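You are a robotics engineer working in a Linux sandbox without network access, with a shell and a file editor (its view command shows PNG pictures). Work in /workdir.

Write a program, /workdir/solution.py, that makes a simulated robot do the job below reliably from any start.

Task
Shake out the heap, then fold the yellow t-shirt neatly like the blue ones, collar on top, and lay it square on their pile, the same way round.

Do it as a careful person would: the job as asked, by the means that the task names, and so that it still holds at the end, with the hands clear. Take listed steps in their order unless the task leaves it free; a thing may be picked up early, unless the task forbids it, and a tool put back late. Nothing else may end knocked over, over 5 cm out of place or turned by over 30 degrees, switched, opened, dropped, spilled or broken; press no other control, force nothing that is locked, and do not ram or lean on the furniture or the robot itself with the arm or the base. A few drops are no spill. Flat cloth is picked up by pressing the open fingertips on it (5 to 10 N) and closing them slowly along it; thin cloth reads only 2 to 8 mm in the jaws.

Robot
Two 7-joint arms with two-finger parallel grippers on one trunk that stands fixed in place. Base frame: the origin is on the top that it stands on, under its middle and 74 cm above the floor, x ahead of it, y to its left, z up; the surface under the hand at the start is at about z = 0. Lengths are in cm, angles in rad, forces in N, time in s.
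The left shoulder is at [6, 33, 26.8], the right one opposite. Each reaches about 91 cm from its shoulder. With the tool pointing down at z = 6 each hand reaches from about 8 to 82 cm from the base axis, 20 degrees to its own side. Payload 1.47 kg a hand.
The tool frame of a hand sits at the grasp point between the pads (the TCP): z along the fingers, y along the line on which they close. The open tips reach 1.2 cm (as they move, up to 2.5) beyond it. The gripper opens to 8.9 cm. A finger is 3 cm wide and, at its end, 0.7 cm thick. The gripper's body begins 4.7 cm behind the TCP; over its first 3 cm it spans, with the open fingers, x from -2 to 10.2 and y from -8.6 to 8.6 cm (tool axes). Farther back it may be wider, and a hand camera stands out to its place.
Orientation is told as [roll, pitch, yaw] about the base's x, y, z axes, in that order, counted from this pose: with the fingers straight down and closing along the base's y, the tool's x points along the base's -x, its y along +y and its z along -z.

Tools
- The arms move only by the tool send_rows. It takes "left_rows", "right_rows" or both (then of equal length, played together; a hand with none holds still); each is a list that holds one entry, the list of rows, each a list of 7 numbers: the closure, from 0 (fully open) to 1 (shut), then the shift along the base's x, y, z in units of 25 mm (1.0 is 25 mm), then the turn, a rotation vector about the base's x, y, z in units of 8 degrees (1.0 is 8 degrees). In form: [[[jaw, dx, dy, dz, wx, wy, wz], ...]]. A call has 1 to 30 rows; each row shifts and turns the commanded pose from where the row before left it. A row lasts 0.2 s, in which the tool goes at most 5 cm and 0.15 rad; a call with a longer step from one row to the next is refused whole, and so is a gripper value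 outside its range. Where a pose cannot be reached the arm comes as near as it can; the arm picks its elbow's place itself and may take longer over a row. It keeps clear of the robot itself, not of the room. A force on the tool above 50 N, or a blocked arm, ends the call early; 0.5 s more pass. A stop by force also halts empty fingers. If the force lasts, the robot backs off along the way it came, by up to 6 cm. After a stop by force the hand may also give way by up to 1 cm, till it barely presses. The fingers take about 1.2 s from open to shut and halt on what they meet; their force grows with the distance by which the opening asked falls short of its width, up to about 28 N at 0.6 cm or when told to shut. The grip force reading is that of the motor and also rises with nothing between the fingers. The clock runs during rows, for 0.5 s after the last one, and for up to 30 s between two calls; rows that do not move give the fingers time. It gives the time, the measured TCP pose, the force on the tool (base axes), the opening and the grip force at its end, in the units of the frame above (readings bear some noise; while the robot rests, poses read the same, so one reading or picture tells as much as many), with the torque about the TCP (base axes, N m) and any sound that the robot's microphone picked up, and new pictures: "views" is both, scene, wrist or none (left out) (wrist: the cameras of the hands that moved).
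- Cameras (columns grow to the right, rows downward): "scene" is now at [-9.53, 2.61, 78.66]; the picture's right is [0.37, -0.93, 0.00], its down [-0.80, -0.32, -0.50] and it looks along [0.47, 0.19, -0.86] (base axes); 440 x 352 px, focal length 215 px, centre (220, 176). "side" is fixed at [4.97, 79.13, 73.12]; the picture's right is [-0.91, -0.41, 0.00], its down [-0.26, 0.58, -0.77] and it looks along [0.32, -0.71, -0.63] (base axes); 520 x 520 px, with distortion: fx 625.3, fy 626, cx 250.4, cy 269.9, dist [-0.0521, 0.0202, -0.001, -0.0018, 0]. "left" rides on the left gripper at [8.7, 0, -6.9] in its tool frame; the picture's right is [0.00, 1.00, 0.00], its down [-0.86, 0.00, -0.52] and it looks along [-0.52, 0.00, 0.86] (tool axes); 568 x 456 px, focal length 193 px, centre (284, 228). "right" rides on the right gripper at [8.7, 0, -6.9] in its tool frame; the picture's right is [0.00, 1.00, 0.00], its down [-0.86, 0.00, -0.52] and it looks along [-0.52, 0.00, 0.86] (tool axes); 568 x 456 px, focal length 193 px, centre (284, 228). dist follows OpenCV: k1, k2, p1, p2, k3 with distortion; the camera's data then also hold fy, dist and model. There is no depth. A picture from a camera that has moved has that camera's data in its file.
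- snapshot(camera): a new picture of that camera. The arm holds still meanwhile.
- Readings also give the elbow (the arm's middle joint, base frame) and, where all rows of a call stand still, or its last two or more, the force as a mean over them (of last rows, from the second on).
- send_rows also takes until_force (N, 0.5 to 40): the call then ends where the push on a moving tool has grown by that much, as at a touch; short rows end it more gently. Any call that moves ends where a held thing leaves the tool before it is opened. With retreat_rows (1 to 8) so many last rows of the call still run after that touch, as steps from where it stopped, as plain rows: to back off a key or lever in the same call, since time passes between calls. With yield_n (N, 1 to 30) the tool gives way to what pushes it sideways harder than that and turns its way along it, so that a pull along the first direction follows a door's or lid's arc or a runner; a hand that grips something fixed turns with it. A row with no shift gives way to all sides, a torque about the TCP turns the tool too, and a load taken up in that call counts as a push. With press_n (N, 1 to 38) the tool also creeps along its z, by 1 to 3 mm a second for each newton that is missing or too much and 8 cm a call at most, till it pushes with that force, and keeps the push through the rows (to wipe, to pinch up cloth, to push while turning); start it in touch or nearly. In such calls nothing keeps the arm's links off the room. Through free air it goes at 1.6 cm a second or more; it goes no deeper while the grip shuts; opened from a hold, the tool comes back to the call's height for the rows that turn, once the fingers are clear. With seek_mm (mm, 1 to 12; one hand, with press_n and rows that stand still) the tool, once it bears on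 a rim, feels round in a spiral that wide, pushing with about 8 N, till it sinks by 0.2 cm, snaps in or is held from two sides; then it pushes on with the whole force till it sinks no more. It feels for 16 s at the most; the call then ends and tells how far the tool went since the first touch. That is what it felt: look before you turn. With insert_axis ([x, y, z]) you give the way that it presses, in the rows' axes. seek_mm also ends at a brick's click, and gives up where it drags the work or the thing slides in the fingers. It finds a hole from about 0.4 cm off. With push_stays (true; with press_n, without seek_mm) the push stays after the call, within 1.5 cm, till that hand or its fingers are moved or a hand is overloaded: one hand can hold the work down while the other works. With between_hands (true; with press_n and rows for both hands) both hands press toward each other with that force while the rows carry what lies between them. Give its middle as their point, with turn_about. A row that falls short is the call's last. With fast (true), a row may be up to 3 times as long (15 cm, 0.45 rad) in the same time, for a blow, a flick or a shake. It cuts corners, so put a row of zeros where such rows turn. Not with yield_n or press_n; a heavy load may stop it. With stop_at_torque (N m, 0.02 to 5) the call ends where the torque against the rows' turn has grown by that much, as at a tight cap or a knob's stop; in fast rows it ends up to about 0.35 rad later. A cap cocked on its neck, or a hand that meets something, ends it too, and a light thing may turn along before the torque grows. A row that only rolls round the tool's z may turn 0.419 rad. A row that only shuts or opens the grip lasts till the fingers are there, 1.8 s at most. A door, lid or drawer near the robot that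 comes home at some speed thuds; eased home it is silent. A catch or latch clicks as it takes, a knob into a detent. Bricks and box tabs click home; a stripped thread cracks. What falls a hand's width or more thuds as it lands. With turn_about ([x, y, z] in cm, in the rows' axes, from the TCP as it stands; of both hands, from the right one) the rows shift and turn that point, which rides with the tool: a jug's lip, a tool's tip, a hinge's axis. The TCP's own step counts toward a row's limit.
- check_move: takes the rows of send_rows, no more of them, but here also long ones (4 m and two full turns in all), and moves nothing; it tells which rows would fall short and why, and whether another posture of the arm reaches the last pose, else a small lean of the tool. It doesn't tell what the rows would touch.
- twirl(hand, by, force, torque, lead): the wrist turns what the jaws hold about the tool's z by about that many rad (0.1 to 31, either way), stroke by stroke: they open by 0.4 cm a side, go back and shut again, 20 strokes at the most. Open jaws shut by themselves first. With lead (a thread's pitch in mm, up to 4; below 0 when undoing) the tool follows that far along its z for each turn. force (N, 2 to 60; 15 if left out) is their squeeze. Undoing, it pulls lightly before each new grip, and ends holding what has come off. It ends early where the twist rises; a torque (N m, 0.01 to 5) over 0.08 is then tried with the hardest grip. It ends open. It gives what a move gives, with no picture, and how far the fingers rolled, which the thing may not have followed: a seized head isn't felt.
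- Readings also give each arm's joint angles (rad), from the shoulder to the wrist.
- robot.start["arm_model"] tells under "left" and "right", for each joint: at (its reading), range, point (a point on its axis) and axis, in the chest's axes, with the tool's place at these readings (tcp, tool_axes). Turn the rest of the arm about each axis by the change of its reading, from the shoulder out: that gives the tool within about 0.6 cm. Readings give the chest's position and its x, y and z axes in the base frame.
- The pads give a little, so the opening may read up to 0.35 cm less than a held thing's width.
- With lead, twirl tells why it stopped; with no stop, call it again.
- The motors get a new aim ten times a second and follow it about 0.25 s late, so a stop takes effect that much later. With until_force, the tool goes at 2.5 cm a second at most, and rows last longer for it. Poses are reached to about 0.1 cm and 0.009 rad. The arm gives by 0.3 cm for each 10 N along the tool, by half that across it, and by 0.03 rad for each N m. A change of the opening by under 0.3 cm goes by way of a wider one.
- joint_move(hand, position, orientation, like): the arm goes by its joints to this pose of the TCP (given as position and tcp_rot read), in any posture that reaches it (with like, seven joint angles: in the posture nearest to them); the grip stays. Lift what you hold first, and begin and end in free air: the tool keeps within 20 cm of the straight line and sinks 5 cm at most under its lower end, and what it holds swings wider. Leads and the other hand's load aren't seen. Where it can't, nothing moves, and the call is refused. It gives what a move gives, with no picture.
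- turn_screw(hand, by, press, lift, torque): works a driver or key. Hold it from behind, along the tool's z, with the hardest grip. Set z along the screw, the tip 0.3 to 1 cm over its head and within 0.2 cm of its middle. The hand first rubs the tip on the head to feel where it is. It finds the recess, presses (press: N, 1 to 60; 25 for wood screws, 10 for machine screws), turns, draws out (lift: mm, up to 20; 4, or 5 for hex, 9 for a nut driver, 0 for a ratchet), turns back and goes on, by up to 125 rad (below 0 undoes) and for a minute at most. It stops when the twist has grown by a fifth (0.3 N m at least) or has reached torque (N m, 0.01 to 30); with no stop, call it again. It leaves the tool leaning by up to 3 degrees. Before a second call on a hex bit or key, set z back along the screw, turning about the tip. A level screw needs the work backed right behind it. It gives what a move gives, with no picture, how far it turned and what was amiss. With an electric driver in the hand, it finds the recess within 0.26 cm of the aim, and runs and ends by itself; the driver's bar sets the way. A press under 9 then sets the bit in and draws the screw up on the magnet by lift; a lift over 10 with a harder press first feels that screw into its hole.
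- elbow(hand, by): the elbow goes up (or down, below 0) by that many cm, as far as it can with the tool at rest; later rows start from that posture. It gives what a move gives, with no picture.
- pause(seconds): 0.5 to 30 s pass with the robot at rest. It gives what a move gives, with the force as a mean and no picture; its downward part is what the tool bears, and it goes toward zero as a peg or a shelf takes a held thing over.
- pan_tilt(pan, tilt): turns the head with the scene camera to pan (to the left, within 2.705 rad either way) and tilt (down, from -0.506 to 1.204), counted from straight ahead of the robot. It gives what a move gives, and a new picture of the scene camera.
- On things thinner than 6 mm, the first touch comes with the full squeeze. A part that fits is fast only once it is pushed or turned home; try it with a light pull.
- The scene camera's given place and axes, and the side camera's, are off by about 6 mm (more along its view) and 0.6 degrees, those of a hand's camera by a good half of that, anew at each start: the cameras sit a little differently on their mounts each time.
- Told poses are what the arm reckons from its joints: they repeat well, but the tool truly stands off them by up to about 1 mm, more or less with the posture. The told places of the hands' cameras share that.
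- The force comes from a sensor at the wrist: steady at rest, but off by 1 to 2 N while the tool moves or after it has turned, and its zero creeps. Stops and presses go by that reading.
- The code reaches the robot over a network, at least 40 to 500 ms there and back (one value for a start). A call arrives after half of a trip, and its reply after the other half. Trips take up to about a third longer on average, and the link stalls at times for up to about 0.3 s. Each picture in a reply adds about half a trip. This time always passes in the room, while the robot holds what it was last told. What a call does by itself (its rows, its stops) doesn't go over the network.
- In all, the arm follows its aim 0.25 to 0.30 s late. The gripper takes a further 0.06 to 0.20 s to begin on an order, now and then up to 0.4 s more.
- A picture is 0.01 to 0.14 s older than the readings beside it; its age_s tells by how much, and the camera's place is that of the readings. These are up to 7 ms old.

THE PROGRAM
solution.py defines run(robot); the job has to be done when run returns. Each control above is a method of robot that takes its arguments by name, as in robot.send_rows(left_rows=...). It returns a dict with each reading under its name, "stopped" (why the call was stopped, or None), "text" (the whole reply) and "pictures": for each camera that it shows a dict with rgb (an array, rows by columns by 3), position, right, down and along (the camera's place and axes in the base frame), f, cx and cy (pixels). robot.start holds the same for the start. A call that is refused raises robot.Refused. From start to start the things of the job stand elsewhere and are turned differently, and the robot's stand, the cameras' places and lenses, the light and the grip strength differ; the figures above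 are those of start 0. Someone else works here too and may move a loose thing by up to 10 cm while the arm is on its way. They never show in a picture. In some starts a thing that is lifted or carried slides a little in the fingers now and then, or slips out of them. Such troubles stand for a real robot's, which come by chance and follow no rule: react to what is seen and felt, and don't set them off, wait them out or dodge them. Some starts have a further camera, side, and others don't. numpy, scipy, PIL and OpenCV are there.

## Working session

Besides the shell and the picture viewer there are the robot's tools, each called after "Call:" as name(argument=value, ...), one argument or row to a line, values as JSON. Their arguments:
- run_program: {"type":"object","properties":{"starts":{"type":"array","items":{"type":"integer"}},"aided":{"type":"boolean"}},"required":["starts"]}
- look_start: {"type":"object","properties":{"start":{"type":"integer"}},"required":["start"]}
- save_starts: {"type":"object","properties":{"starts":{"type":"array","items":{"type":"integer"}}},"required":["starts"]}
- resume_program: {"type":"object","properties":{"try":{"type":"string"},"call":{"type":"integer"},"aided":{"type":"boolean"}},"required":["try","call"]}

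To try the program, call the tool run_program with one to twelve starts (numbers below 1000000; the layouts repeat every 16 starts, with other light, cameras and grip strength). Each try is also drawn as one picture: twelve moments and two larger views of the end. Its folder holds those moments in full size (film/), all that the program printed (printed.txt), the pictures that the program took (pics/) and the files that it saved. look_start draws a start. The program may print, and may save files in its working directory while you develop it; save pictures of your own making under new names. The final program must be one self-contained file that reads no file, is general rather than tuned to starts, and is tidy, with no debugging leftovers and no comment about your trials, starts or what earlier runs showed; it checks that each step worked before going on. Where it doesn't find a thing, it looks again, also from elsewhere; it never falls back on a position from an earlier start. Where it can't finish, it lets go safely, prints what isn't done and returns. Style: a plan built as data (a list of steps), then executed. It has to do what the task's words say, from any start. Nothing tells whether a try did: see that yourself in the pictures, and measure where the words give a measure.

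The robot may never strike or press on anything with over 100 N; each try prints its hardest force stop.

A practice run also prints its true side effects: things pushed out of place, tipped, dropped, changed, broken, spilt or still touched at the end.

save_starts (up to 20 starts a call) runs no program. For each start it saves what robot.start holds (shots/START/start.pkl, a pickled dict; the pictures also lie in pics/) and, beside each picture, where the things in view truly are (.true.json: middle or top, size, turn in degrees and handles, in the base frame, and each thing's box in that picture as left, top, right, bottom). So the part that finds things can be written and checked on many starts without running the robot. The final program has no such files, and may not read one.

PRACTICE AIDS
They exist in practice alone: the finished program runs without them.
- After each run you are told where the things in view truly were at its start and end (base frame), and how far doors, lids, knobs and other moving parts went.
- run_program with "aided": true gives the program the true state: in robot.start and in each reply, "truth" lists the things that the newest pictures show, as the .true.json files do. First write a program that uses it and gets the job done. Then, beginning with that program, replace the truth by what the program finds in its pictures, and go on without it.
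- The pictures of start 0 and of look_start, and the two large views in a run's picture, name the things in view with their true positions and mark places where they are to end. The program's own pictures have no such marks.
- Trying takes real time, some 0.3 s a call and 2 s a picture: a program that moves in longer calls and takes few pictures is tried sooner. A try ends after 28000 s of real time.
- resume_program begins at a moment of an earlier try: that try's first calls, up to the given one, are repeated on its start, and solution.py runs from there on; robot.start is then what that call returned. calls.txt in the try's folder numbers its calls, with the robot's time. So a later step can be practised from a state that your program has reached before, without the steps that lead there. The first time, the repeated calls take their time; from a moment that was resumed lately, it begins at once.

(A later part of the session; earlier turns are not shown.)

```bash
cd /workdir && cat src/pics.py
```

```text
# ---------------------------------------------------------------- pictures

CELL = 0.25
X_TOP, Y_LEFT, MAP_SHAPE = 85.0, 130.0, (420, 760)
BOARD_TOP, PILE_TOP, FOLDED_HEIGHT = 0.9, 4.8, 2.0
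NECKLINE = [(0.043, 0.0), (0.04, 0.04), (0.033, 0.08), (0.018, 0.12), (0.0, 0.153), (0.018, 0.18), (0.038, 0.21),
            (0.062, 0.26), (0.08, 0.3), (0.1, 0.35), (0.12, 0.4)]


def cells_to_xy(cells):
    """(column, row) of the table map to base x, y."""
    cells = np.asarray(cells, float)
    return np.stack([X_TOP - CELL * cells[..., 1], Y_LEFT - CELL * cells[..., 0]], -1)


MAP_XY = cells_to_xy(np.stack(np.meshgrid(np.arange(MAP_SHAPE[1]), np.arange(MAP_SHAPE[0])), -1))
MAP_X, MAP_Y = MAP_XY[..., 0], MAP_XY[..., 1]


def read(layer, xy):
    """The values of a map at base points."""
    xy = np.asarray(xy, float)
    rows = np.clip(np.rint((X_TOP - xy[..., 0]) / CELL), 0, MAP_SHAPE[0] - 1).astype(int)
    columns = np.clip(np.rint((Y_LEFT - xy[..., 1]) / CELL), 0, MAP_SHAPE[1] - 1).astype(int)
    return layer[rows, columns]


def distance_to(mask):
    return cv2.distanceTransform((~mask).astype(np.uint8), cv2.DIST_L2, 5) * CELL


def within(xy, radius):
    return np.hypot(MAP_X - xy[0], MAP_Y - xy[1]) < radius


def morph(mask, operation, radius):
    size = 2 * int(round(radius / CELL)) + 1
    disc = cv2.getStructuringElement(cv2.MORPH_ELLIPSE, (size, size))
    return cv2.morphologyEx(mask.astype(np.uint8), operation, disc) > 0


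def patches(mask, least_area):
    """The connected patches of a mask that are at least so large, the largest first."""
    count, labels, stats, _ = cv2.connectedComponentsWithStats(mask.astype(np.uint8))
    areas = stats[:, cv2.CC_STAT_AREA] * CELL ** 2
    return [labels == i for i in sorted(range(1, count), key=lambda i: -areas[i]) if areas[i] >= least_area]


def largest(mask, least_area):
    """The largest patch of a mask with its holes filled, as a Shape, or None."""
    found = patches(morph(morph(mask, cv2.MORPH_CLOSE, 0.5), cv2.MORPH_OPEN, 0.25), least_area)
    return Shape(ndimage.binary_fill_holes(found[0])) if found else None


class Box:
    """A rectangle on the table, whose length runs along its axis."""

    def __init__(self, centre, angle, length, width):
        self.centre, self.angle, self.length, self.width = np.asarray(centre, float), angle, length, width
        self.axis = direction(angle)

    @classmethod
    def around(cls, points, about):
        """The smallest rectangle round some points, with its axis nearest to a heading."""
        centre, _, degrees = cv2.minAreaRect(np.asarray(points, np.float32))
        angle = about + wrap(4 * (math.radians(degrees) - about)) / 4
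        along, aside = cls(centre, angle, 0, 0).local(points)
        return cls(centre, angle, np.ptp(along), np.ptp(aside))

    def place(self, along, aside=0.0):
        return self.centre + np.multiply.outer(along, self.axis) + np.multiply.outer(aside, across(self.axis))

    def local(self, xy):
        away = np.asarray(xy) - self.centre
        return away @ self.axis, away @ across(self.axis)

    def mask(self, margin=0.0):
        along, aside = self.local(MAP_XY)
        return (abs(along) < self.length / 2 + margin) & (abs(aside) < self.width / 2 + margin)

    def seen_from(self, frame):
        """This box in the coordinates of another."""
        return Box(frame.local(self.centre), self.angle - frame.angle, self.length, self.width)

    def carried_by(self, frame):
        """The reverse of seen_from."""
        return Box(frame.place(*self.centre), self.angle + frame.angle, self.length, self.width)


class Shape:
    """A patch on the table map."""

    def __init__(self, mask):
        self.mask = mask
        self.points = MAP_XY[mask]
        self.area = len(self.points) * CELL ** 2
        self.centre = self.points.mean(0)
        contours, _ = cv2.findContours(mask.astype(np.uint8), cv2.RETR_EXTERNAL, cv2.CHAIN_APPROX_NONE)
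        self.outline = cells_to_xy(max(contours, key=len)[:, 0])

    def extreme(self, way):
        return self.outline[np.argmax(self.outline @ way)]

    def outward(self, tip, radius=5.0):
        near = self.points[np.linalg.norm(self.points - tip, axis=1) < radius]
        return unit(tip - near.mean(0))

    def edge(self, frame, along=None, aside=None, side=1, band=1.2):
        """In a frame: how far out the outline lies to one side at a station, or toward one end at a distance aside."""
        u, w = frame.local(self.outline)
        fixed, where, free = (u, along, w) if aside is None else (w, aside, u)
        near = abs(fixed - where) < max(band, abs(fixed - where).min() + CELL)
        return float((side * free[near]).max())

    def follow(self, frame, later):
        """Where a frame that is fixed to this shape has gone in a later sight of it, whose outline is partly the same."""
        off = distance_to(later.mask & ~morph(later.mask, cv2.MORPH_ERODE, CELL))
        offsets = np.stack(frame.local(self.outline[::6]), -1)
        for span, tolerance in ((12.0, 1.6), (1.5, 0.8), (0.4, 0.6)):
            dx, dy, turn = grid(*[np.linspace(-span, span, 17)] * 2, np.linspace(-span, span, 13) / 35)
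            centres, angles = frame.centre + np.stack([dx, dy], -1), frame.angle + turn
            misses = np.minimum(read(off, places(centres, angles, offsets)) / tolerance, 1.0).mean(1)
            best = np.argmin(misses + 0.004 * np.hypot(dx, dy) + 0.1 * abs(turn))
            frame = Box(centres[best], angles[best], frame.length, frame.width)
        return frame

    def collar(self, size):
        """Where the outline fits a collar between two sloping shoulders: a Box whose axis points into the shirt, and
        the misfit in cm. `size` is the width of the shirt's body."""
        outside = distance_to(self.mask) - distance_to(~self.mask)
        half = size * np.array(NECKLINE)
        offsets = np.concatenate([half, half[1:] * [1, -1]])
        points = self.outline[::2]
        chords = np.roll(points, 10, axis=0) - np.roll(points, -10, axis=0)
        index, turn = grid(np.arange(len(points)), np.linspace(-0.2, 0.2, 9))
        angles = np.arctan2(-chords[index, 0], chords[index, 1]) + turn
        centres = points[index] - half[0, 0] * direction(angles).T
        gaps = read(outside, places(centres, angles, offsets))
        weights = np.where(abs(offsets[:, 1]) < 0.22 * size, 1.0, 0.3)
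        misfits = abs(gaps - np.median(gaps, axis=1, keepdims=True)) @ weights / weights.sum()
        best = np.argmin(misfits)
        return Box(centres[best], angles[best], 0.0, size), misfits[best]

    def loose_end(self):
        """The point of the outline that sticks out farthest from the bulk."""
        bulk = morph(self.mask, cv2.MORPH_OPEN, 4.5)
        away = distance_to(bulk if bulk.any() else within(self.centre, 1.0))
        return self.outline[np.argmax(read(away, self.outline))]


class View:
    """A picture laid onto a level plane as a map of the table, with its colours measured against the wood's."""

    def __init__(self, picture, z=0.5, on_hand=True):
        self.picture, self.on_hand = picture, on_hand
        away = np.dstack([MAP_XY, np.full(MAP_SHAPE, z)]) - np.asarray(picture["position"])
        depth = np.maximum(away @ np.asarray(picture["along"]), 1e-3)
        right, down = away @ np.asarray(picture["right"]) / depth, away @ np.asarray(picture["down"]) / depth
        u = (picture["cx"] + picture["f"] * right - 0.5).astype(np.float32)
        v = (picture["cy"] + picture["f"] * down - 0.5).astype(np.float32)
        rgb = np.asarray(picture["rgb"], np.float32)
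        self.seen = (u >= 0) & (u <= rgb.shape[1] - 1) & (v >= 0) & (v <= rgb.shape[0] - 1)
        if on_hand:
            self.seen &= (down < 0.14) | ((abs(right) < 0.34) & (down < 0.6))
        self.rgb = cv2.remap(rgb, u, v, cv2.INTER_LINEAR, borderMode=cv2.BORDER_REPLICATE)
        r, g, b = np.moveaxis(np.log(cv2.GaussianBlur(self.rgb, (0, 0), 0.8) + 8), 2, 0)
        self.table = self.seen & (MAP_X > 5) & (MAP_X < 65)
        self.yellow, self.blue, self.red, self.light = (
            layer - (np.median(layer[self.table]) if self.table.any() else 0.0)
            for layer in ((g - b) - 0.7 * (r - g), b - r, r - g, g))

    def at_height(self, z):
        return View(self.picture, z, self.on_hand)

    def shirt(self):
        washed_out = (self.rgb[..., 0] > 243) & (self.red < -0.09) & (self.blue < 0.3) & (self.yellow > 0.05)
        return largest(self.seen & ((self.yellow > 0.2) | washed_out), 40.0)

    def shows_print(self, shirt):
        """Whether the white print on the shirt's front is in sight."""
        inside = morph(morph(shirt.mask, cv2.MORPH_CLOSE, 4.0), cv2.MORPH_ERODE, 0.5)
        white = inside & (self.blue > 0.15) & (self.light > np.median(self.light[shirt.mask]))
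        return white.sum() * CELL ** 2 > 4.0

    def blue_level(self):
        """How blue the bluest broad patch is."""
        return float(cv2.blur(np.where(self.seen, self.blue, 0.0), (33, 33)).max())

    def blue_shirts(self):
        """The blue cloth, told from the greyer board under it."""
        level = self.blue_level()
        if level < 0.5:
            return None
        return largest(morph(self.seen & (self.blue > 0.84 * level), cv2.MORPH_OPEN, 0.5), 250.0)

    def shows_whole(self, shape):
        return read(distance_to(~self.seen), shape.outline).min() > 1.0

    def far_edge(self):
        """Where the table ends ahead, or None if that is not in view."""
        step = cv2.Sobel(self.light - self.blue, cv2.CV_32F, 0, 1, ksize=5)
        usable = morph(self.seen, cv2.MORPH_ERODE, 0.75) & (MAP_X > 50)
        scores = [np.median(row[ok]) if ok.sum() > 120 else 0.0 for row, ok in zip(step, usable)]
        return float(MAP_X[np.argmax(scores), 0]) if max(scores) > 8.0 else None

    def clutter(self):
        """Whatever is neither bare wood nor the yellow shirt."""
        def odd(layer):
            around = cv2.medianBlur(np.clip(128 + 100 * layer, 0, 255).astype(np.uint8), 21)
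            return layer - (around - 128.0) / 100
        things = (odd(self.blue) > 0.1) | (odd(self.red) > 0.08) | (self.blue > 0.32)
        shirt = self.shirt()
        if shirt:
            things &= distance_to(shirt.mask) > 2.5
        return np.any([np.zeros(MAP_SHAPE, bool), *patches(things & self.seen & (MAP_X > 17), 2.0)], axis=0)


def find_pile(view, about):
    """The board and the top blue shirt as Boxes whose axes point to the collar end; None if they are not in view."""
    top = view.at_height(PILE_TOP)
    shirts = top.blue_shirts()
    if shirts is None or not top.shows_whole(shirts):
        return None
    box = Box.around(shirts.outline, about)
    creases = morph(shirts.mask, cv2.MORPH_ERODE, 1.5) * np.clip(cv2.GaussianBlur(top.light, (0, 0), 4) - top.light - 0.02, 0, None)
    angle = max(box.angle + np.arange(4) * math.pi / 2,
                key=lambda a: creases[Box(box.centre + 6.0 * direction(a), a, 7.0, 12.0).mask()].sum())
    return find_board(view, shirts, PILE_TOP, angle), Box.around(shirts.outline, angle)


def find_board(view, load, load_height, about):
    """The Box of the board under a load: what shows of it beside the load, and the load's own footprint."""
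    low = view.at_height(BOARD_TOP)
    eye = np.asarray(view.picture["position"])
    shrink = (eye[2] - load_height) / (eye[2] - BOARD_TOP)
    hidden = read(load.mask, eye[:2] + (MAP_XY - eye[:2]) * shrink)
    bare = low.seen & (low.blue > 0.28) & ~morph(hidden, cv2.MORPH_DILATE, 0.25) & (distance_to(load.mask) < 5.0)
    bare &= ~within(SHOULDER["left"], COLUMN_RADIUS)
    return Box.around(largest(bare | load.mask, 0.0).outline, about)
```

```bash
cd /workdir && cat src/table.py src/plan.py src/dev.py src/var.py src/tail.py tools/dev.sh
```

```text
# ---------------------------------------------------------------- room on the table

FOOT_RADIUS, MAST_RADIUS, EASY_REACH = 6.5, 5.5, 81.0
GRIP_SPREAD, END_BITE = 8.0, 3.0
FINGER_HALF, GYRATION = 1.5, 9.7


def places(centres, angles, offsets):
    """For each frame (centre, angle), where some (along, aside) offsets lie: frames x offsets x 2."""
    turned = np.exp(1j * np.asarray(angles))[..., None] * (np.asarray(offsets, float) @ [1, 1j])
    return np.asarray(centres)[..., None, :] + np.stack([turned.real, turned.imag], -1)


def rim(length, width, count=5):
    """Points all round a rectangle, in its own coordinates."""
    run = np.linspace(-0.5, 0.5, count)
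    return [(length * a, width * b) for edge in (-0.5, 0.5) for s in run for a, b in ((edge, s), (s, edge))]


def grid(*ranges):
    return [values.ravel() for values in np.meshgrid(*ranges)]


def from_shoulder(hand, xy):
    return np.linalg.norm(xy - SHOULDER[hand], axis=-1)


def crowding(margins):
    """A cost that grows steeply as any margin, in cm, nears zero."""
    return np.exp(-np.clip(margins, -20.0, None) / 1.2).sum(0)


def grip_margins(grips):
    """How much room the left and the right hand have for a pair of grips near the arms' columns."""
    left, right = grips[..., 0, :], grips[..., 1, :]
    return [from_shoulder("left", left) - 16.5, from_shoulder("right", right) - 16.5,
            from_shoulder("left", right) - 13.5, from_shoulder("right", left) - 13.5]


class Table:
    """The free room on the table, and where the work fits into it."""

    def __init__(self, wall, clutter, board, folded):
        self.wall, self.clutter, self.home, self.folded = wall, clutter, board, folded
        self.fixed = clutter | within((0, 0), MAST_RADIUS)
        for hand in HANDS:
            self.fixed |= within(SHOULDER[hand], FOOT_RADIUS)
        self.room = distance_to(self.fixed)
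        self.length, self.body, self.span = 2.0 * folded.length, 1.65 * folded.width, 1.9 * folded.width
        beside = clutter & (MAP_X < wall - 3) & (MAP_Y < board.centre[1] - self.span)
        self.right_rim = float(MAP_Y[beside].max(initial=-24.0))
        self.lane = min(self.right_rim + 30.0, (self.right_rim + MAP_Y[board.mask()].min()) / 2)
        self.site = self.choose_site()

    def choose_site(self):
        """Where the shirt is spread, as a Box from collar to hem: in reach, and so that the pile can come up to it."""
        x, y, angles = grid(self.wall - np.arange(3, 14, 0.5), np.arange(-15, 45, 1.0), np.radians(np.arange(-24, 7, 2)))
        hems, length = np.stack([x, y], -1), self.length

        def at_(*offsets):
            return places(hems, angles, offsets)

        sleeves = [(along - length, side * self.span / 2) for along in (7, 12, 17, 22) for side in (1, -1)]
        sides = [(-along, side * self.body / 2) for along in np.arange(0, length - 20, 4) for side in (1, -1)]
        top = [(0.3 * abs(aside) - length - 1.5, aside) for aside in np.linspace(-15, 15, 7)]
        room = distance_to(self.fixed | self.home.mask())
        fold = at_((-length / 2, 0))[:, 0]
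        lane = np.sum((fold - SHOULDER["left"]) * direction(angles).T, -1) - FOOT_RADIUS - self.home.length
        margins = [read(room, at_(*sleeves, *sides, *top)).min(1) - 2.5, lane - 2.0,
                   self.wall - 2.5 - at_((0, self.body / 2), (0, -self.body / 2))[..., 0].max(1),
                   EASY_REACH - from_shoulder("right", at_((-END_BITE, -GRIP_SPREAD))[:, 0]),
                   *grip_margins(at_((END_BITE - length, GRIP_SPREAD), (END_BITE - length, -GRIP_SPREAD))),
                   *self.station_margins(at_((-length / 2 - self.home.length / 2 - 1.5, 0))[:, 0], angles)]
        best = np.argmin(crowding(margins) + 0.3 * angles ** 2 + 0.001 * abs(y - 5))
        return Box(hems[best] - length / 2 * direction(angles[best]), angles[best], length, self.body)

    def station_margins(self, centres, angles):
        """The margins of the board at a station: its own, the pushing fingers' and those of the hands that load it."""
        board, near = self.home, END_BITE - self.folded.length / 2
        fingers = [(along, -board.width / 2 - 2 * FINGER_HALF - 1.0) for along in (-5, 0, 5)]
        return [read(self.room, places(centres, angles, rim(board.length, board.width))).min(-1) - 1.0,
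                read(self.room, places(centres, angles, fingers)).min(-1),
                *grip_margins(places(centres, angles, [(near, GRIP_SPREAD), (near, -GRIP_SPREAD)]))]

    def choose_station(self, packet):
        """Where the board waits for the folded shirt: at its folded edge, on the robot's side."""
        gaps, asides, turns = grid(np.arange(1.0, 5, 0.5), np.arange(-7, 7.1, 0.5), np.arange(-0.2, 0.21, 0.04))
        gaps = gaps + abs(turns) * self.home.width / 2
        centres, angles = packet.place(-(packet.length + self.home.length) / 2 - gaps, asides), packet.angle + turns
        costs = crowding(self.station_margins(centres, angles)) + 0.02 * (gaps - 2) ** 2 + 0.02 * asides ** 2 + 20 * turns ** 2
        best = np.argmin(costs)
        return Box(centres[best], angles[best], self.home.length, self.home.width)


class Pushes:
    """Plans how two fingertips push the board. A push is a steady glide (ahead + i * leftward, in the board's axes)
    with a steady turn; places are complex numbers here."""

    def __init__(self, table, in_the_way):
        self.board = table.home
        x, y = table.home.centre
        beyond = (MAP_X > table.wall) | (MAP_X < min(x - self.board.length, -3.0)) | (MAP_Y > y + self.board.length + 4)
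        self.room = distance_to(table.fixed | in_the_way | beyond)

    @staticmethod
    def bend(turn):
        return np.exp(0.5j * turn) * np.sinc(turn / (2 * math.pi))

    def moved(self, place, angle, glide, turn, share=1.0):
        return place + np.exp(1j * angle) * glide * share * self.bend(turn * share), angle + turn * share

    def contact(self, glide, turn):
        """For pushes: the way pushed, in the board's axes; where the fingers' middle must be; whether it will hold."""
        way = np.exp(0.5j * math.pi * np.rint(np.angle(glide) / (math.pi / 2)))
        half = np.where(abs(way.real) > 0.5, self.board.length, self.board.width) / 2
        ahead, aside = np.maximum((glide / way).real, 1e-6), (glide / way).imag
        offset = -(half * aside + GYRATION ** 2 * turn) / ahead
        return way, way * (1j * offset - half - FINGER_HALF), (abs(offset) < 5.0) & (abs(aside) < 0.3 * ahead)

    def costs(self, place, angle, glide, turn):
        """The cost of each push; nothing for a push that does not move."""
        way, hand, holds = self.contact(glide, turn)
        centres, angles = self.moved(*(v[:, None] for v in (place, angle, glide, turn)), np.linspace(0, 1, 17))

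        def points(offsets):
            spots = centres[..., None] + np.exp(1j * angles)[..., None] * offsets[:, None, :]
            return np.stack([spots.real, spots.imag], -1)

        edge = np.array(rim(self.board.length, self.board.width, 7)) @ [1, 1j]
        fingers = hand[:, None] + way[:, None] * (np.array([-1j, 1j]) * JAW_SPAN / 2 - FINGER_HALF - 1.0)
        reach = from_shoulder("left", points(hand[:, None])[:, :, 0])
        margins = [read(self.room, points(edge[None]))[:, 1:].min((1, 2)), read(self.room, points(fingers)).min((1, 2)),
                   reach.min(1) - 17.5, EASY_REACH - 6 - reach.max(1)]
        costs = 1.0 + 0.01 * abs(glide) + 2.0 * turn ** 2 + 0.03 * abs((hand / way).imag) + 5 * crowding(1.5 * np.array(margins))
        return np.where(abs(glide) < 1e-6, 0.0, np.where(holds, costs, np.inf))

    def first(self, board, goal):
        """The first (glide, turn) of the best way to a goal in three pushes at most, or None."""
        quarters, lengths, bends = grid(np.arange(4), [3, 6, 10, 14, 19, 25, 33], [-0.04, -0.02, -0.01, 0, 0.01, 0.02, 0.04])
        glides, turns = np.append(1j ** quarters * lengths, 0), np.append(lengths * bends, 0)
        start, end = ((np.full(len(turns), box.centre @ [1, 1j]), np.full(len(turns), box.angle)) for box in (board, goal))
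        after, before = self.moved(*start, glides, turns), self.moved(*end, glides, turns, -1.0)
        opening, closing = self.costs(*start, glides, turns), self.costs(*before, glides, turns)
        i, j = grid(np.flatnonzero(opening < 30), np.flatnonzero(closing < 30))
        turn = wrap(before[1][j] - after[1][i])
        glide = (before[0][j] - after[0][i]) * np.exp(-1j * after[1][i]) / self.bend(turn)
        usable = np.flatnonzero(self.contact(glide, turn)[2] & (abs(glide) > 1.0))
        i, j, glide, turn = i[usable], j[usable], glide[usable], turn[usable]
        totals = opening[i] + self.costs(after[0][i], after[1][i], glide, turn) + closing[j]
        if totals.min(initial=np.inf) > 30:
            return None
        best = np.argmin(totals)
        trace("push plan", totals[best].round(2), np.round([glides[i[best]], glide[best], glides[j[best]]], 1), np.round([turns[i[best]], turn[best], turns[j[best]]], 2))
        return (glides[i[best]], turns[i[best]]) if opening[i[best]] else (glide[best], turn[best])


# ---------------------------------------------------------------- the plan

Step = namedtuple("Step", "name action after_setback")
AGAIN, ANEW = "the same step again", "from the heap"
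MOST_SETBACKS = 14

PLAN = [
    Step("look over the table", survey, AGAIN),
    Step("pick up the heap", pick_up, AGAIN),
    Step("shake it out", shake_out, ANEW),
    Step("take its lowest corner", take_lowest, ANEW),
    Step("lay it out corner to corner", lay_corner_to_corner, ANEW),
    Step("lay it out by the shoulders", lay_by_shoulders, ANEW),
    Step("lay it flat by the hem", lay_by_hem, ANEW),
    Step("see that it lies flat", check_flat, AGAIN),
    Step("fold in the right side", fold_right_side, AGAIN),
    Step("fold in the left side", fold_left_side, AGAIN),
    Step("fold the collar end over", fold_across, ANEW),
    Step("bring the pile up to it", fetch_pile, AGAIN),
    Step("lay it on the pile", load_pile, AGAIN),
    Step("put the pile back", return_pile, AGAIN),
]


def put_down(job, hands):
    """Lowers whatever these hands hold, opens them and lifts them clear."""
    arms = job.arms
    for hand in hands:
        if arms.holds(hand) and arms.pose[hand].p[2] > 12.0:
            arms.follow([{hand: arms.pose[hand].but(p=at(arms.pose[hand].p, 12.0))}], touching=True)
    arms.follow([arms.shifted(hands, jaw=0.3)], touching=True)
    arms.follow([{h: arms.pose[h].but(p=at(arms.pose[h].p, max(arms.pose[h].p[2], 16.0))) for h in hands}], touching=True)


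def recover(job, step, setback):
    """Brings the hands into a safe state and tells with which step to go on."""
    way = setback.go_to or step.after_setback
    holding = [hand for hand in HANDS[::-1] if job.arms.holds(hand)]
    if step.action is take_lowest and job.holder in holding:
        holding, way = [job.holder], ANEW
    if way == ANEW and holding:
        job.holder, job.handovers = holding[0], max(job.handovers, 1)
        free = OTHER[job.holder]
        job.arms.follow([job.arms.shifted([free], jaw=0.3)], touching=True)
        job.arms.travel({free: job.parked(free, hanging_place(job)[0])})
        return shake_out
    put_down(job, HANDS)
    if way == ANEW:
        job.holder, job.handovers, job.end_to_take = "right", 2, None
        return pick_up
    return step.action if way == AGAIN else way


def run(robot):
    job, actions = Job(robot), [step.action for step in PLAN]
    index = setbacks = 0
    index = resume(job, index)
    while index < len(PLAN):
        step = PLAN[index]
        checkpoint(job, index, step.name)
        try:
            go_to = step.action(job)
        except (Setback, robot.Refused) as trouble:
            print(f"{step.name}: {trouble}")
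            trace("SETBACK", step.name, trouble)
            setbacks += 1
            try:
                if setbacks > MOST_SETBACKS:
                    put_down(job, HANDS)
                    break
                go_to = recover(job, step, trouble if isinstance(trouble, Setback) else Setback(str(trouble)))
            except (Setback, robot.Refused) as worse:
                print(f"could not recover: {worse}")
                trace("SETBACK in recovery", worse)
                go_to = step.action
                if setbacks > MOST_SETBACKS:
                    break
        index = actions.index(go_to) if go_to else index + 1
    for step in PLAN[index:]:
        print(f"not done: {step.name}")
import time as _time, pickle as _pickle, os as _os
_T0=_time.time(); _LOG=open('log.txt','w'); _N=[0]; _TRUTH=[None]; _K=[0]
def trace(*a):
    print(*a,file=_LOG); _LOG.flush()
def fmt(b): return f'<{b.centre[0]:.1f} {b.centre[1]:.1f} {math.degrees(b.angle):.1f}deg {b.length:.1f}x{b.width:.1f}>'
_f=lambda v:' '.join(f'{x:.1f}' for x in v)
LIMIT=3300
def trace_reply(r):
    _N[0]+=1
    if _time.time()-_T0>LIMIT: raise TimeoutError('dev limit')
    trace(f"  #{_N[0]} r{_time.time()-_T0:.0f} t{r['time_s']}",r['stopped'] or '',*[f"{h[0].upper()}[{_f(r[h+'_position'])}] F[{_f(r[h+'_contact_force'])}] o{r[h+'_opening']} j7 {r[h+'_joint angles'][6]:.1f} ez{r[h+'_elbow'][2]:.0f}" for h in('left','right')])
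def trace_truth(r):
    _N[0]+=1; _TRUTH[0]=r.get('truth')
    for t in r.get('truth') or []:
        if t['name']=='yellow t-shirt': trace('       T',*['['+_f(c)+']' for c in t['own_corners']],'n['+_f(t['neck'])+']',t['lies_open'],t['top_z'])
        if t['name'] in('pile board','folded blue t-shirt'): trace('       B',t['name'][:4],_f(t['centre']),t['yaw']+90)
def xy_to_cells(xy):
    xy=np.asarray(xy,float); return np.stack([(Y_LEFT-xy[...,1])/CELL,(X_TOP-xy[...,0])/CELL],-1)
def corners(b): return [b.place(i*b.length/2,j*b.width/2) for i,j in((1,1),(1,-1),(-1,-1),(-1,1))]
def keep(tag,view,marks=(),shape=None,lines=(),extra=None):
    _K[0]+=1
    im=np.clip(view.rgb[...,::-1],0,255).astype(np.uint8); im[~view.seen]//=3
    if extra is not None: im[extra]=(255,0,255)
    im=cv2.resize(im,None,fx=2,fy=2,interpolation=cv2.INTER_CUBIC)
    px=lambda p:np.rint(xy_to_cells(np.asarray(p)[...,:2])*2+0.5).astype(np.int32)
    if shape is not None: im[tuple(px(shape.outline[::3])[:,::-1].T)]=(255,0,255)
    for l in lines: cv2.polylines(im,[px(l)],True,(255,255,0),1)
    for m in marks: cv2.drawMarker(im,tuple(map(int,px(m))),(0,0,255),0,11,2)
    if shape is not None:
        a=px(shape.centre); w,h=(160,160) if tag in('pile','load','packet') else (250,240)
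        im=np.pad(im,((300,300),(300,300),(0,0)))[a[1]+300-h:a[1]+300+h,a[0]+300-w:a[0]+300+w]
    cv2.imwrite(f'v{_K[0]:03d}_{tag}.jpg',im)
    _pickle.dump((view.picture,_TRUTH[0]),open(f'v{_K[0]:03d}_{tag}.pkl','wb'))
def remarks(r): return ' | '.join(l for l in r['text'].split('\n') if ': [' not in l and not l.startswith(('left_','right_','time','chest')))[:260]
def profile(job):
    f=job.frame
    return ' | '.join(' '.join(f'{job.shirt.edge(f,along=(s-0.5)*f.length,side=sd,band=0.4):.1f}' for s in np.arange(0.1,0.96,0.105)) for sd in(1,-1))
def _plain(x):
    if isinstance(x,Box): return ('Box',[float(v) for v in x.centre],float(x.angle),float(x.length),float(x.width))
    if isinstance(x,Bar): return ('Bar',[float(v) for v in x.middle],float(x.angle),float(x.width))
    if isinstance(x,np.ndarray): return ('arr',x.tolist())
    return x
def _unplain(x):
    if isinstance(x,tuple) and x[0]=='Box': return Box(*x[1:])
    if isinstance(x,tuple) and x[0]=='Bar': b=Bar.__new__(Bar); b.middle,b.angle,b.width=np.array(x[1]),x[2],x[3]; return b
    if isinstance(x,tuple) and x[0]=='arr': return np.array(x[1])
    return x
def checkpoint(job,index,name):
    if name==V.get('stop'): raise TimeoutError('dev stop')
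    trace(f'STEP {name} @{_N[0]} r{_time.time()-_T0:.0f}')
    if job.table is None: return
    t=job.table
    s={'name':name,'job':{k:_plain(v) for k,v in vars(job).items() if k not in('robot','arms','table','view','shirt','framed')},'centre':job.shirt.centre.tolist() if job.shirt else [40,15],
       'table':(t.wall,np.packbits(t.clutter).tobytes(),_plain(t.home),_plain(t.folded)),'V':V.get('id'),'at':job.arms.reply['left_position']+job.arms.reply['right_position']}
    _pickle.dump(s,open(f'state{_N[0]:03d}.pkl','wb'))
STATES=None
V={}
VARIANTS=[{}]
def resume(job,index):
    r=job.robot.start
    vid=int(round(sum(r['right_position'][:2])*100+r['pictures'].get('right',{'f':0})['f']*100))
    if STATES and r.get('time_s',0)>0 or STATES and 'time_s' not in r:
        import zlib,base64
        states=_pickle.loads(zlib.decompress(base64.b64decode(STATES)))
        here=np.array(list(r['left_position'])+list(r['right_position']))
        s=min(states,key=lambda s:np.abs(np.array(s['at'])-here).sum())
        for k,v in s['job'].items(): setattr(job,k,_unplain(v))
        w,c,h,f=s['table']; job.arms.wall=w; job.arms.adopt('left',job.arms.pose['left'].jaw)
        job.table=Table(w,np.unpackbits(np.frombuffer(c,np.uint8)).reshape(MAP_SHAPE)>0,_unplain(h),_unplain(f))
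        job.shirt=Shape(within(s['centre'],5)); _N[0]=s['call']; vid=s.get('variant',0)
        if job.frame is not None: job.framed=job.see_shirt(job.frame.centre)
        index=[p.name for p in PLAN].index(s.get('step') or s['name'])
    V.update(DEFAULT); V.update(VARIANTS[vid%len(VARIANTS)]); V['id']=vid%len(VARIANTS); trace('VARIANT',V,_time.strftime('%H:%M:%S'))
    return index
LIMIT=20
DEFAULT={'short':1.0,'z':1.6,'stroke':3.0,'sleeve':0.25,'hem_in':2.0,'hem_half':8.5,'pull':0.0,'pair':False,'over':1.5}
VARIANTS=[{}]
_run=run
def run(robot):
    try: _run(robot)
    except Exception as e:
        import traceback; trace('FAIL',repr(e),traceback.format_exc()[-500:])
#!/bin/bash
cd /workdir; tools/build.sh src/head.py src/arms.py src/pics.py src/table.py src/job.py src/fold.py src/plan.py src/dev.py src/var.py "$@" src/tail.py
```

```bash
cd /workdir && cat src/job.py
```

```text
# ---------------------------------------------------------------- looking, pinching, spreading

Grip = namedtuple("Grip", "spot inward yaw")
PRESS = 9.0
LOOK_HEIGHTS = (42.0, 45.0, 48.0)
SEARCH = [(36, 15), (36, 50), (36, -15), (22, 80), (55, 15), (18, 5), (55, 60)]


class Job:
    """The robot and what it knows so far."""

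    def __init__(self, robot):
        self.robot, self.arms = robot, Arms(robot)
        self.table = self.view = self.shirt = None
        self.holder, self.handovers, self.end_to_take, self.hem_lays = "right", 1, None, 0
        self.frame = self.framed = self.packet = None
        self.board = self.top_shirt = self.load = None

    def picture(self, hand):
        reply = self.robot.snapshot(camera=hand)
        trace_truth(reply)
        return View(reply["pictures"][hand])

    def parked(self, hand, beside):
        """A place where a hand is out of the other's way and sight."""
        y = max(beside[1] + 38.0, 50.0) if hand == "left" else min(beside[1] - 42.0, -18.0)
        return Pose([32.0, y, 38.0], SIDE[hand] * 0.7, 0.0)

    def look(self, centre, hand="left", height=42.0, nod=0.2, back=8.0, alone=False):
        """A view from above; the other hand goes aside unless it is to be left alone."""
        spot = between(hand, [min(centre[0] - back, self.arms.wall - 14.0), centre[1]], 24.0, 54.0)
        goals = {hand: Pose(at(spot, height), wound(hand, spot, 0.0), 0.0, nod)}
        if not alone:
            goals[OTHER[hand]] = self.parked(OTHER[hand], spot)
        self.arms.travel(goals)
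        return self.picture(hand)

    def see_shirt(self, centre, z=0.5):
        """Looks where the shirt should be, and elsewhere if it is not all in view there."""
        for centre in [centre, *SEARCH]:
            for height in LOOK_HEIGHTS:
                view = self.look(centre, height=height).at_height(z)
                shirt = view.shirt()
                if shirt is None:
                    break
                if view.shows_whole(shirt) or height == LOOK_HEIGHTS[-1]:
                    self.view, self.shirt = view, shirt
                    return shirt
                centre = shirt.centre
        raise Setback("the yellow shirt is not to be seen")

    def grip(self, hand, spot, inward, closing, later=(), **wishes):
        return Grip(spot, inward, self.arms.best_yaw(hand, spot, closing, later, **wishes))

    def still_there(self, hand, spot):
        """Whether the hovering hand sees the shirt's outline near a spot where it was seen before."""
        view = self.picture(hand)
        near = view.seen & self.view.seen & within(spot, 5.5)
        cloth = near & self.shirt.mask & (distance_to(self.view.yellow < 0.2) > 1.5)
        if not cloth.any():
            return True
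        alike = view.yellow > np.median(view.yellow[cloth]) - 0.15
        gone, come = ((part.sum() * CELL ** 2) for part in (cloth & ~alike, near & alike & (distance_to(self.shirt.mask) > 2.0)))
        trace("hover", hand, gone, come)
        return gone < 6.0 and come < 10.0

    def pinch(self, grips, floor=0.0):
        """Presses the half open fingertips on the cloth and shuts them along it. The finger that is farther in stays
        on its spot, so that the other one scoops the edge and the rest of the shirt is not drawn along."""
        arms = self.arms

        def opened(grip, z):
            closing = across(direction(grip.yaw))
            start = grip.spot - (1 - PINCH_JAW) * JAW_SPAN / 2 * (closing @ grip.inward) * closing
            return Pose(at(start, floor + z), grip.yaw, PINCH_JAW)

        def shut(grip, z):
            return Pose(at(grip.spot - 0.2 * grip.inward, z), grip.yaw, 1.0)

        arms.travel({h: opened(g, 13.0) for h, g in grips.items()}, height=floor + 13.0)
        hand = next(iter(grips))
        if not self.still_there(hand, grips[hand].spot):
            raise Setback("the shirt is no longer where it was seen", AGAIN)
        for _ in range(3):
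            arms.follow([{h: opened(g, 4.0) for h, g in grips.items()}])
            unloaded = {h: arms.push_back(h) for h in grips}
            poses = {h: arms.skimming(h, opened(g, -0.4)) for h, g in grips.items()}
            for rows in (3, 1, 1, 1):
                arms.follow([{**poses, "rows": rows}], touching=True)
                lacking = {h: PRESS - (arms.push_back(h) - unloaded[h]) for h in grips}
                poses = {h: pose.but(p=pose.p - [0.0, 0.0, 0.06 * lacking[h]]) for h, pose in poses.items()}
                if max(lacking.values()) < 4.0:
                    break
            level = {h: arms.skimming(h, shut(g, poses[h].p[2] - arms.skimming(h, opened(g, -floor)).p[2]))
                     for h, g in grips.items()}
            arms.follow([poses, {**{h: p.but(p=p.p + [0.0, 0.0, 0.25]) for h, p in level.items()}, "rows": 7},
                         {**{h: p.but(p=p.p + [0.0, 0.0, 0.35]) for h, p in level.items()}, "rows": 3}], touching=True)
            grips = {h: g._replace(spot=g.spot + g.inward) for h, g in grips.items() if not arms.holds(h)}
            if not grips:
                return
            trace("missed", list(grips))
            arms.follow([arms.shifted(grips, [0.0, 0.0, 4.0])], touching=True)
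        raise Setback("the fingers did not catch the cloth", AGAIN)

    def carry(self, path, **options):
        """Follows a path with cloth in the hands that it moves, and makes sure that they still have it."""
        went_through = self.arms.follow(path, touching=True, **options)
        if not all(self.arms.holds(h) for h in HANDS if h in path[0]):
            raise Setback("the cloth slipped out of the fingers")
        return went_through

    def let_go(self, hands, jaw=0.55):
        self.arms.follow([self.arms.shifted(hands, jaw=jaw)], touching=True)
        self.arms.follow([self.arms.shifted(hands, [0.0, 0.0, 9.0])], views=V['views'])

    def shake(self, hands, by):
        here, there = self.arms.shifted(hands), self.arms.shifted(hands, np.array(by))
        self.carry([there, there, here, here] * 2, step=14.5, fast=True)

    def take_pair(self, spots, inwards, end, angle, jaws):
        """Pinches two spots, the jaws at an angle to the line between them, for a spread that ends at a place and heading."""
        line = spots["left"] - spots["right"]
        turn, half = wrap(angle - heading(line)), np.linalg.norm(line) / 2 * direction(angle)
        stops = [end, [self.table.wall - 48.0, end[1]]]
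        self.pinch({h: self.grip(h, spots[h], inwards[h], heading(line) + jaws,
                                 [(at(stop + SIDE[h] * half, 5.0), turn) for stop in stops]) for h in HANDS})

    def spread(self, start, end, drop, slack):
        """Lifts the shirt in both hands, draws it taut, shakes it and lays it down: the end that hangs lowest, by
        `drop`, touches the table below `start`, and the hands go on to `end`."""
        way = unit(end - start)
        bar = Bar(self.arms)
        angle = heading(across(way) * np.sign(way[0]))
        aloft = np.array([self.table.wall - 33.0, (start[1] + end[1]) / 2])
        path = bar.to(at((bar.middle[:2] + aloft) / 2, 28.0), width=min(bar.width - 1.0, slack))
        self.carry(path + bar.to(at(aloft, drop + 7.0), angle))
        self.carry(bar.to(width=self.table.length + 12.0), step=0.4, until_force=1.5)
        bar = Bar(self.arms)
        trace("taut", bar.width)
        self.carry(bar.to(width=bar.width - 0.6))
        self.shake(HANDS, [9.0, 0.0, 0.0])
        left_over = max(drop + 1.0 - np.linalg.norm(end - start), 0.0)
        self.carry(bar.to(at(start, drop + 4.0)) + bar.to(at(start + 6.0 * way, drop - 3.0))
                   + bar.to(at(end - 3.0 * way, 4.0 + left_over)) + bar.to(at(end, 1.5 + left_over / 3)), step=4.0)
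        self.let_go(HANDS, V["open"])


# ---------------------------------------------------------------- the steps: finding things


def survey(job):
    """Finds the heap, the wall, the pile and whatever else lies on the table."""
    pictures = job.robot.start["pictures"]
    found = [View(pictures[name], 3.0, name in HANDS).shirt() for name in ("scene", *HANDS) if name in pictures]
    found = [shape for shape in found if shape]
    job.see_shirt(max(found, key=lambda shape: shape.area).centre if found else SEARCH[0])
    views, y = [job.view], job.shirt.centre[1]
    for x, aside in ((44.0, 0.0), (50.0, 20.0), (55.0, 35.0)):
        views.append(job.look([x, max(y, 5.0) + aside], height=44.0, back=0.0))
        wall = views[-1].far_edge()
        if wall:
            break
    else:
        raise Setback("the far edge of the table is not to be seen")
    job.arms.wall = wall
    glimpses = [shape.centre for shape in (view.at_height(PILE_TOP).blue_shirts() for view in views) if shape]
    see_pile(job, glimpses[0] if glimpses else np.array([20.0, y + 55.0]), 0.0)
    clutter = np.any([view.clutter() for view in views], axis=0)
    clutter &= ~np.any([patch for patch in patches(clutter, 0.0) if (patch & job.board.mask()).any()] + [job.board.mask()], axis=0)
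    folded = Box(job.top_shirt.centre, job.top_shirt.angle, job.top_shirt.length + 1.0, job.top_shirt.width + 1.0)
    job.table = Table(wall, clutter, job.board, folded)
    trace("table", wall, job.table.right_rim, job.table.lane, fmt(job.table.site), fmt(folded))
    keep("survey", views[0], [], None, [corners(job.table.site), corners(job.board)], extra=job.table.fixed)


def see_pile(job, centre, about):
    """Looks at the pile from above, and for it elsewhere if it is not where it should be."""
    for centre in [centre, *SEARCH[::-1]]:
        for _ in range(3):
            view = job.look(centre, height=44.0, nod=0.12, back=0.0)
            shirts = view.at_height(PILE_TOP).blue_shirts()
            if shirts is None:
                break
            found = find_pile(view, about)
            if found and np.linalg.norm(shirts.centre - centre) < 7.0:
                job.board, job.top_shirt = found
                trace("pile", fmt(job.board), fmt(job.top_shirt))
                keep("pile", view.at_height(PILE_TOP), [], shirts, [corners(b) for b in found])
                return
            centre = shirts.centre
    raise Setback("the pile is not to be seen")


# ---------------------------------------------------------------- the steps: from heap to flat


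def pick_up(job):
    """One hand takes the loose end of the heap, or the end that was chosen for it."""
    shirt = job.see_shirt(job.shirt.centre, 1.0)
    tip = shirt.loose_end() if job.end_to_take is None else shirt.extreme(job.end_to_take)
    if not 20.0 < from_shoulder(job.holder, tip) < EASY_REACH - 3.0:
        job.holder = min(HANDS, key=lambda hand: abs(from_shoulder(hand, tip) - 48.0))
    hand, out = job.holder, shirt.outward(tip)
    keep("heap", job.view, [tip, tip - 2 * out], shirt)
    job.arms.travel({OTHER[hand]: job.parked(OTHER[hand], max(tip, hanging_place(job)[0], key=lambda xy: -SIDE[hand] * xy[1]))})
    job.pinch({hand: job.grip(hand, tip - 2.0 * out, -out, heading(out) + math.pi / 2, strictness=0.5)})


def start_anew(job, reason, turned_over=False):
    """The Setback that has the shirt taken up again by its end on the right. With the right hand it then comes to lie
    as it did; with the left hand, the other way up."""
    job.holder, job.handovers, job.end_to_take = "left" if turned_over else "right", 2, unit([-0.5, -1.0])
    return Setback(reason, pick_up)


def hanging_place(job):
    """Where one hand holds the shirt up, and the way along which it then trails it."""
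    y = min(job.table.right_rim + 26.0, 32.0 if job.holder == "right" else 36.0)
    return np.array([job.table.wall - 36.0, y]), direction(-0.55 if job.holder == "right" else 0.9)


def shake_out(job):
    """The shirt is held up till it hangs free, and shaken."""
    hand, arms = job.holder, job.arms
    spot, way = hanging_place(job)
    now = arms.pose[hand]
    yaws = [wound(hand, spot, heading(way) + turn) for turn in (0.0, math.pi)]
    yaw = min(yaws, key=lambda yaw: abs(yaw - now.yaw) + 10 * (abs(yaw - bearing(hand, spot)) > ROLL_RANGE))
    job.carry([arms.shifted([hand], [0.0, 0.0, max(12.0 - now.p[2], 2.0)]),
               {hand: Pose(at(spot, job.table.length + 10.0), yaw, 1.0)}])
    job.shake([hand], [0.0, 0.0, -8.0])
    arms.raise_elbow(hand)


def take_lowest(job):
    """The hanging shirt is trailed on the table, and the other hand takes the corner that hung lowest."""
    holder, taker, arms = job.holder, OTHER[job.holder], job.arms
    spot, way = hanging_place(job)
    length = job.table.length

    def trail(*stops):
        job.carry([{holder: arms.pose[holder].but(p=at(spot + along * way, z))} for along, z in stops], step=4.0)
        for aside in (8.0, 2.0):
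            view = job.look(spot + [0.0, SIDE[taker] * aside], taker, height=38.0, alone=True).at_height(1.0)
            if view.shirt():
                job.view, job.shirt = view, view.shirt()
                return job.shirt.extreme(-way)
        raise Setback("the trailing shirt is not to be seen")

    tip = trail((-2.0, length + 6.0), (4.0, length - 1.0), (27.0, length - 25.0))
    if (tip - spot) @ way > 5.0:
        tip = trail((36.0, length - 37.0))
    if np.linalg.norm(tip - arms.pose[holder].p[:2]) < 19.0:
        put_down(job, [holder])
        raise Setback("the shirt did not hang free")
    out = unit(job.shirt.outward(tip) - way)
    keep("line", job.view, [tip, tip - 2 * out], job.shirt)
    turn = wrap(math.pi / 2 - heading(-SIDE[taker] * way))
    later = [(at([job.table.wall - 44.0, job.table.lane + SIDE[taker] * length / 2], 5.0), turn)]
    job.pinch({taker: job.grip(taker, tip - 2.0 * job.shirt.outward(tip), -out, heading(out) + math.pi / 2, later, strictness=0.5)})
    job.handovers -= 1
    if job.handovers > 0:
        put_down(job, [holder])
        arms.travel({holder: job.parked(holder, spot)})
        job.holder = taker
        return shake_out
    job.carry([arms.shifted([taker], [0.0, 0.0, 20.0])])


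def lay_corner_to_corner(job):
    """Held by two opposite corners, the shirt lies down as a triangle, with its collar edge free."""
    end = np.array([job.table.wall - 44.0, job.table.lane])
    job.spread(end + 33.0 * direction(-0.12), end, 0.66 * job.table.length, 0.92 * job.table.length)
    job.see_shirt(end + [14.0, 0.0])
    keep("diag", job.view, [], job.shirt)
    if hem_corners(job):
        return lay_by_hem


def shoulders(job):
    """The two ends of the shoulders on the outline, by the hand that takes each."""
    shirt, body = job.shirt, job.table.body
    collar, misfit = shirt.collar(body)
    front_up = job.view.shows_print(shirt)
    trace("collar", fmt(collar), round(misfit, 2), front_up, shirt.area)
    if not front_up:
        raise start_anew(job, "the triangle does not show the shirt's front", turned_over=True)
    if misfit > 0.38 or collar.axis[0] > 0.3:
        raise start_anew(job, "the collar does not lie free")
    edge = np.roll(shirt.outline, -np.argmin(np.linalg.norm(shirt.outline - collar.centre, axis=1)), axis=0)
    ends = [part[np.argmax(np.linalg.norm(part - collar.centre, axis=1) > V["shoulder"] * body)] for part in (edge, edge[::-1])]
    return dict(zip(HANDS, sorted(ends, key=lambda end: collar.local(end)[1])))


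def lay_by_shoulders(job):
    """Held by the shoulders, the shirt lies down on its front, with its hem open on the far side."""
    shirt, table = job.see_shirt(job.shirt.centre), job.table
    edges = shoulders(job)
    inwards = {h: -shirt.outward(edges[h], 4.0) for h in HANDS}
    spots = {h: edges[h] + 2.5 * inwards[h] for h in HANDS}
    keep("shoulders", job.view, list(spots.values()), shirt)
    y = min(table.lane, table.right_rim + 25.0)
    end = np.array([27.0, y])
    job.take_pair(spots, inwards, end, math.pi / 2, math.pi / 2)
    job.spread(np.array([table.wall - 13.0, y]), end, table.length - 5.0, table.body)
    job.see_shirt([table.wall - 32.0, y])
    keep("open", job.view, list((hem_corners(job) or {}).values()), job.shirt)


def hem_corners(job):
    """The two far corners, if the shirt ends there as squarely and as wide as its hem does."""
    shirt, body = job.shirt, job.table.body
    tips = {h: shirt.extreme(direction(SIDE[h] * 0.7)) for h in HANDS}
    line = tips["left"] - tips["right"]
    hem = Box((tips["left"] + tips["right"]) / 2, heading(line) - math.pi / 2, body, np.linalg.norm(line))
    beyond = hem.local(MAP_XY)[0]
    cloth, square = shirt.mask & (beyond > -body / 2), hem.mask() & (beyond < 0.0)
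    likeness = (cloth & square).sum() / max((cloth | square).sum(), 1)
    trace("hem", round(hem.width, 1), round(likeness, 2), round(shirt.area))
    return tips if 0.7 * body < hem.width < 1.12 * body and likeness > 0.76 and shirt.area > 0.75 * body ** 2 else None


def lay_by_hem(job):
    """Held by the hem and laid away from the robot, the shirt lies flat on its front."""
    site = job.table.site
    shirt = job.see_shirt(job.shirt.centre)
    tips = hem_corners(job)
    if job.view.shows_print(shirt) or tips is None:
        raise start_anew(job, "the shirt does not lie on its front with its hem open", turned_over=job.view.shows_print(shirt))
    inwards = {h: -shirt.outward(tips[h]) for h in HANDS}
    end = site.place(site.length / 2 - 2.0)
    job.take_pair({h: tips[h] + V["hem_bite"] * inwards[h] for h in HANDS}, inwards, end, site.angle + math.pi / 2, V["hem_jaws"])
    job.spread(site.place(1.5 - site.length / 2), end, site.length - 4.5, job.table.body)
    job.hem_lays += 1


def check_flat(job):
    """The shirt has to lie back up, collar toward the robot, alike on both sides and square at the hem."""
    site = job.table.site
    shirt = job.see_shirt(site.centre)
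    frame = frame_of(shirt, site.angle)
    job.frame, job.framed = frame, shirt
    along, aside = frame.local(shirt.points)
    symmetry = read(shirt.mask, frame.place(along, -aside)).mean()
    squareness = shirt.mask[Box(frame.place(frame.length / 2 - 3.0), frame.angle, 6.0, frame.width).mask()].mean()
    fill = shirt.area / (site.length * site.width)
    collar, misfit = shirt.collar(site.width)
    trace("flat", fmt(frame), *np.round([symmetry, squareness, fill, misfit], 3), "site", fmt(site))
    keep("flat", job.view, [], shirt, [corners(frame)])
    if job.view.shows_print(shirt):
        raise start_anew(job, "the shirt lies with its front up", turned_over=True)
    if symmetry < 0.92 or fill < 0.8 or frame.length < 0.9 * site.length:
        raise start_anew(job, "the shirt does not lie open")
    flaws = max(0.96 - symmetry, 0.93 - squareness, 0.94 - fill, 0.965 - frame.length / site.length)
    if flaws > 0.012 * (job.hem_lays - 1) or np.linalg.norm(frame.centre - site.centre) > 4.0:
        raise Setback("the shirt does not lie smooth in its place", lay_by_hem)


def frame_of(shirt, about):
    """The Box of the flat shirt's body, from the tips of the collar to the hem."""
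    frame = Box.around(shirt.outline, about)
    frame = Box(frame.centre, about, frame.length, frame.width)
    for _ in range(4):
        along, aside = frame.local(shirt.outline)
        tips = [np.argmin(along + 100.0 * (abs(side * aside - 6.0) > 4.5)) for side in (1, -1)]
        collar = along[tips].mean()
        hem = np.mean([shirt.edge(frame, aside=offset) for offset in (-6.0, -3.0, 0.0, 3.0, 6.0)])
        stations = collar + np.linspace(0.55, 0.92, 10) * (hem - collar)
        edges = {side: np.array([shirt.edge(frame, along=u, side=side, band=0.5) for u in stations]) for side in (1, -1)}
        middles = (edges[1] - edges[-1]) / 2
        slope, offset = np.polyfit([*stations, *[collar] * 6], [*middles, *[aside[tips].mean()] * 6], 1)
        middle = (collar + hem) / 2
        frame = Box(frame.place(middle, offset + slope * middle), frame.angle + slope, hem - collar,
                    float(np.median(edges[1] + edges[-1])))
    return frame
```

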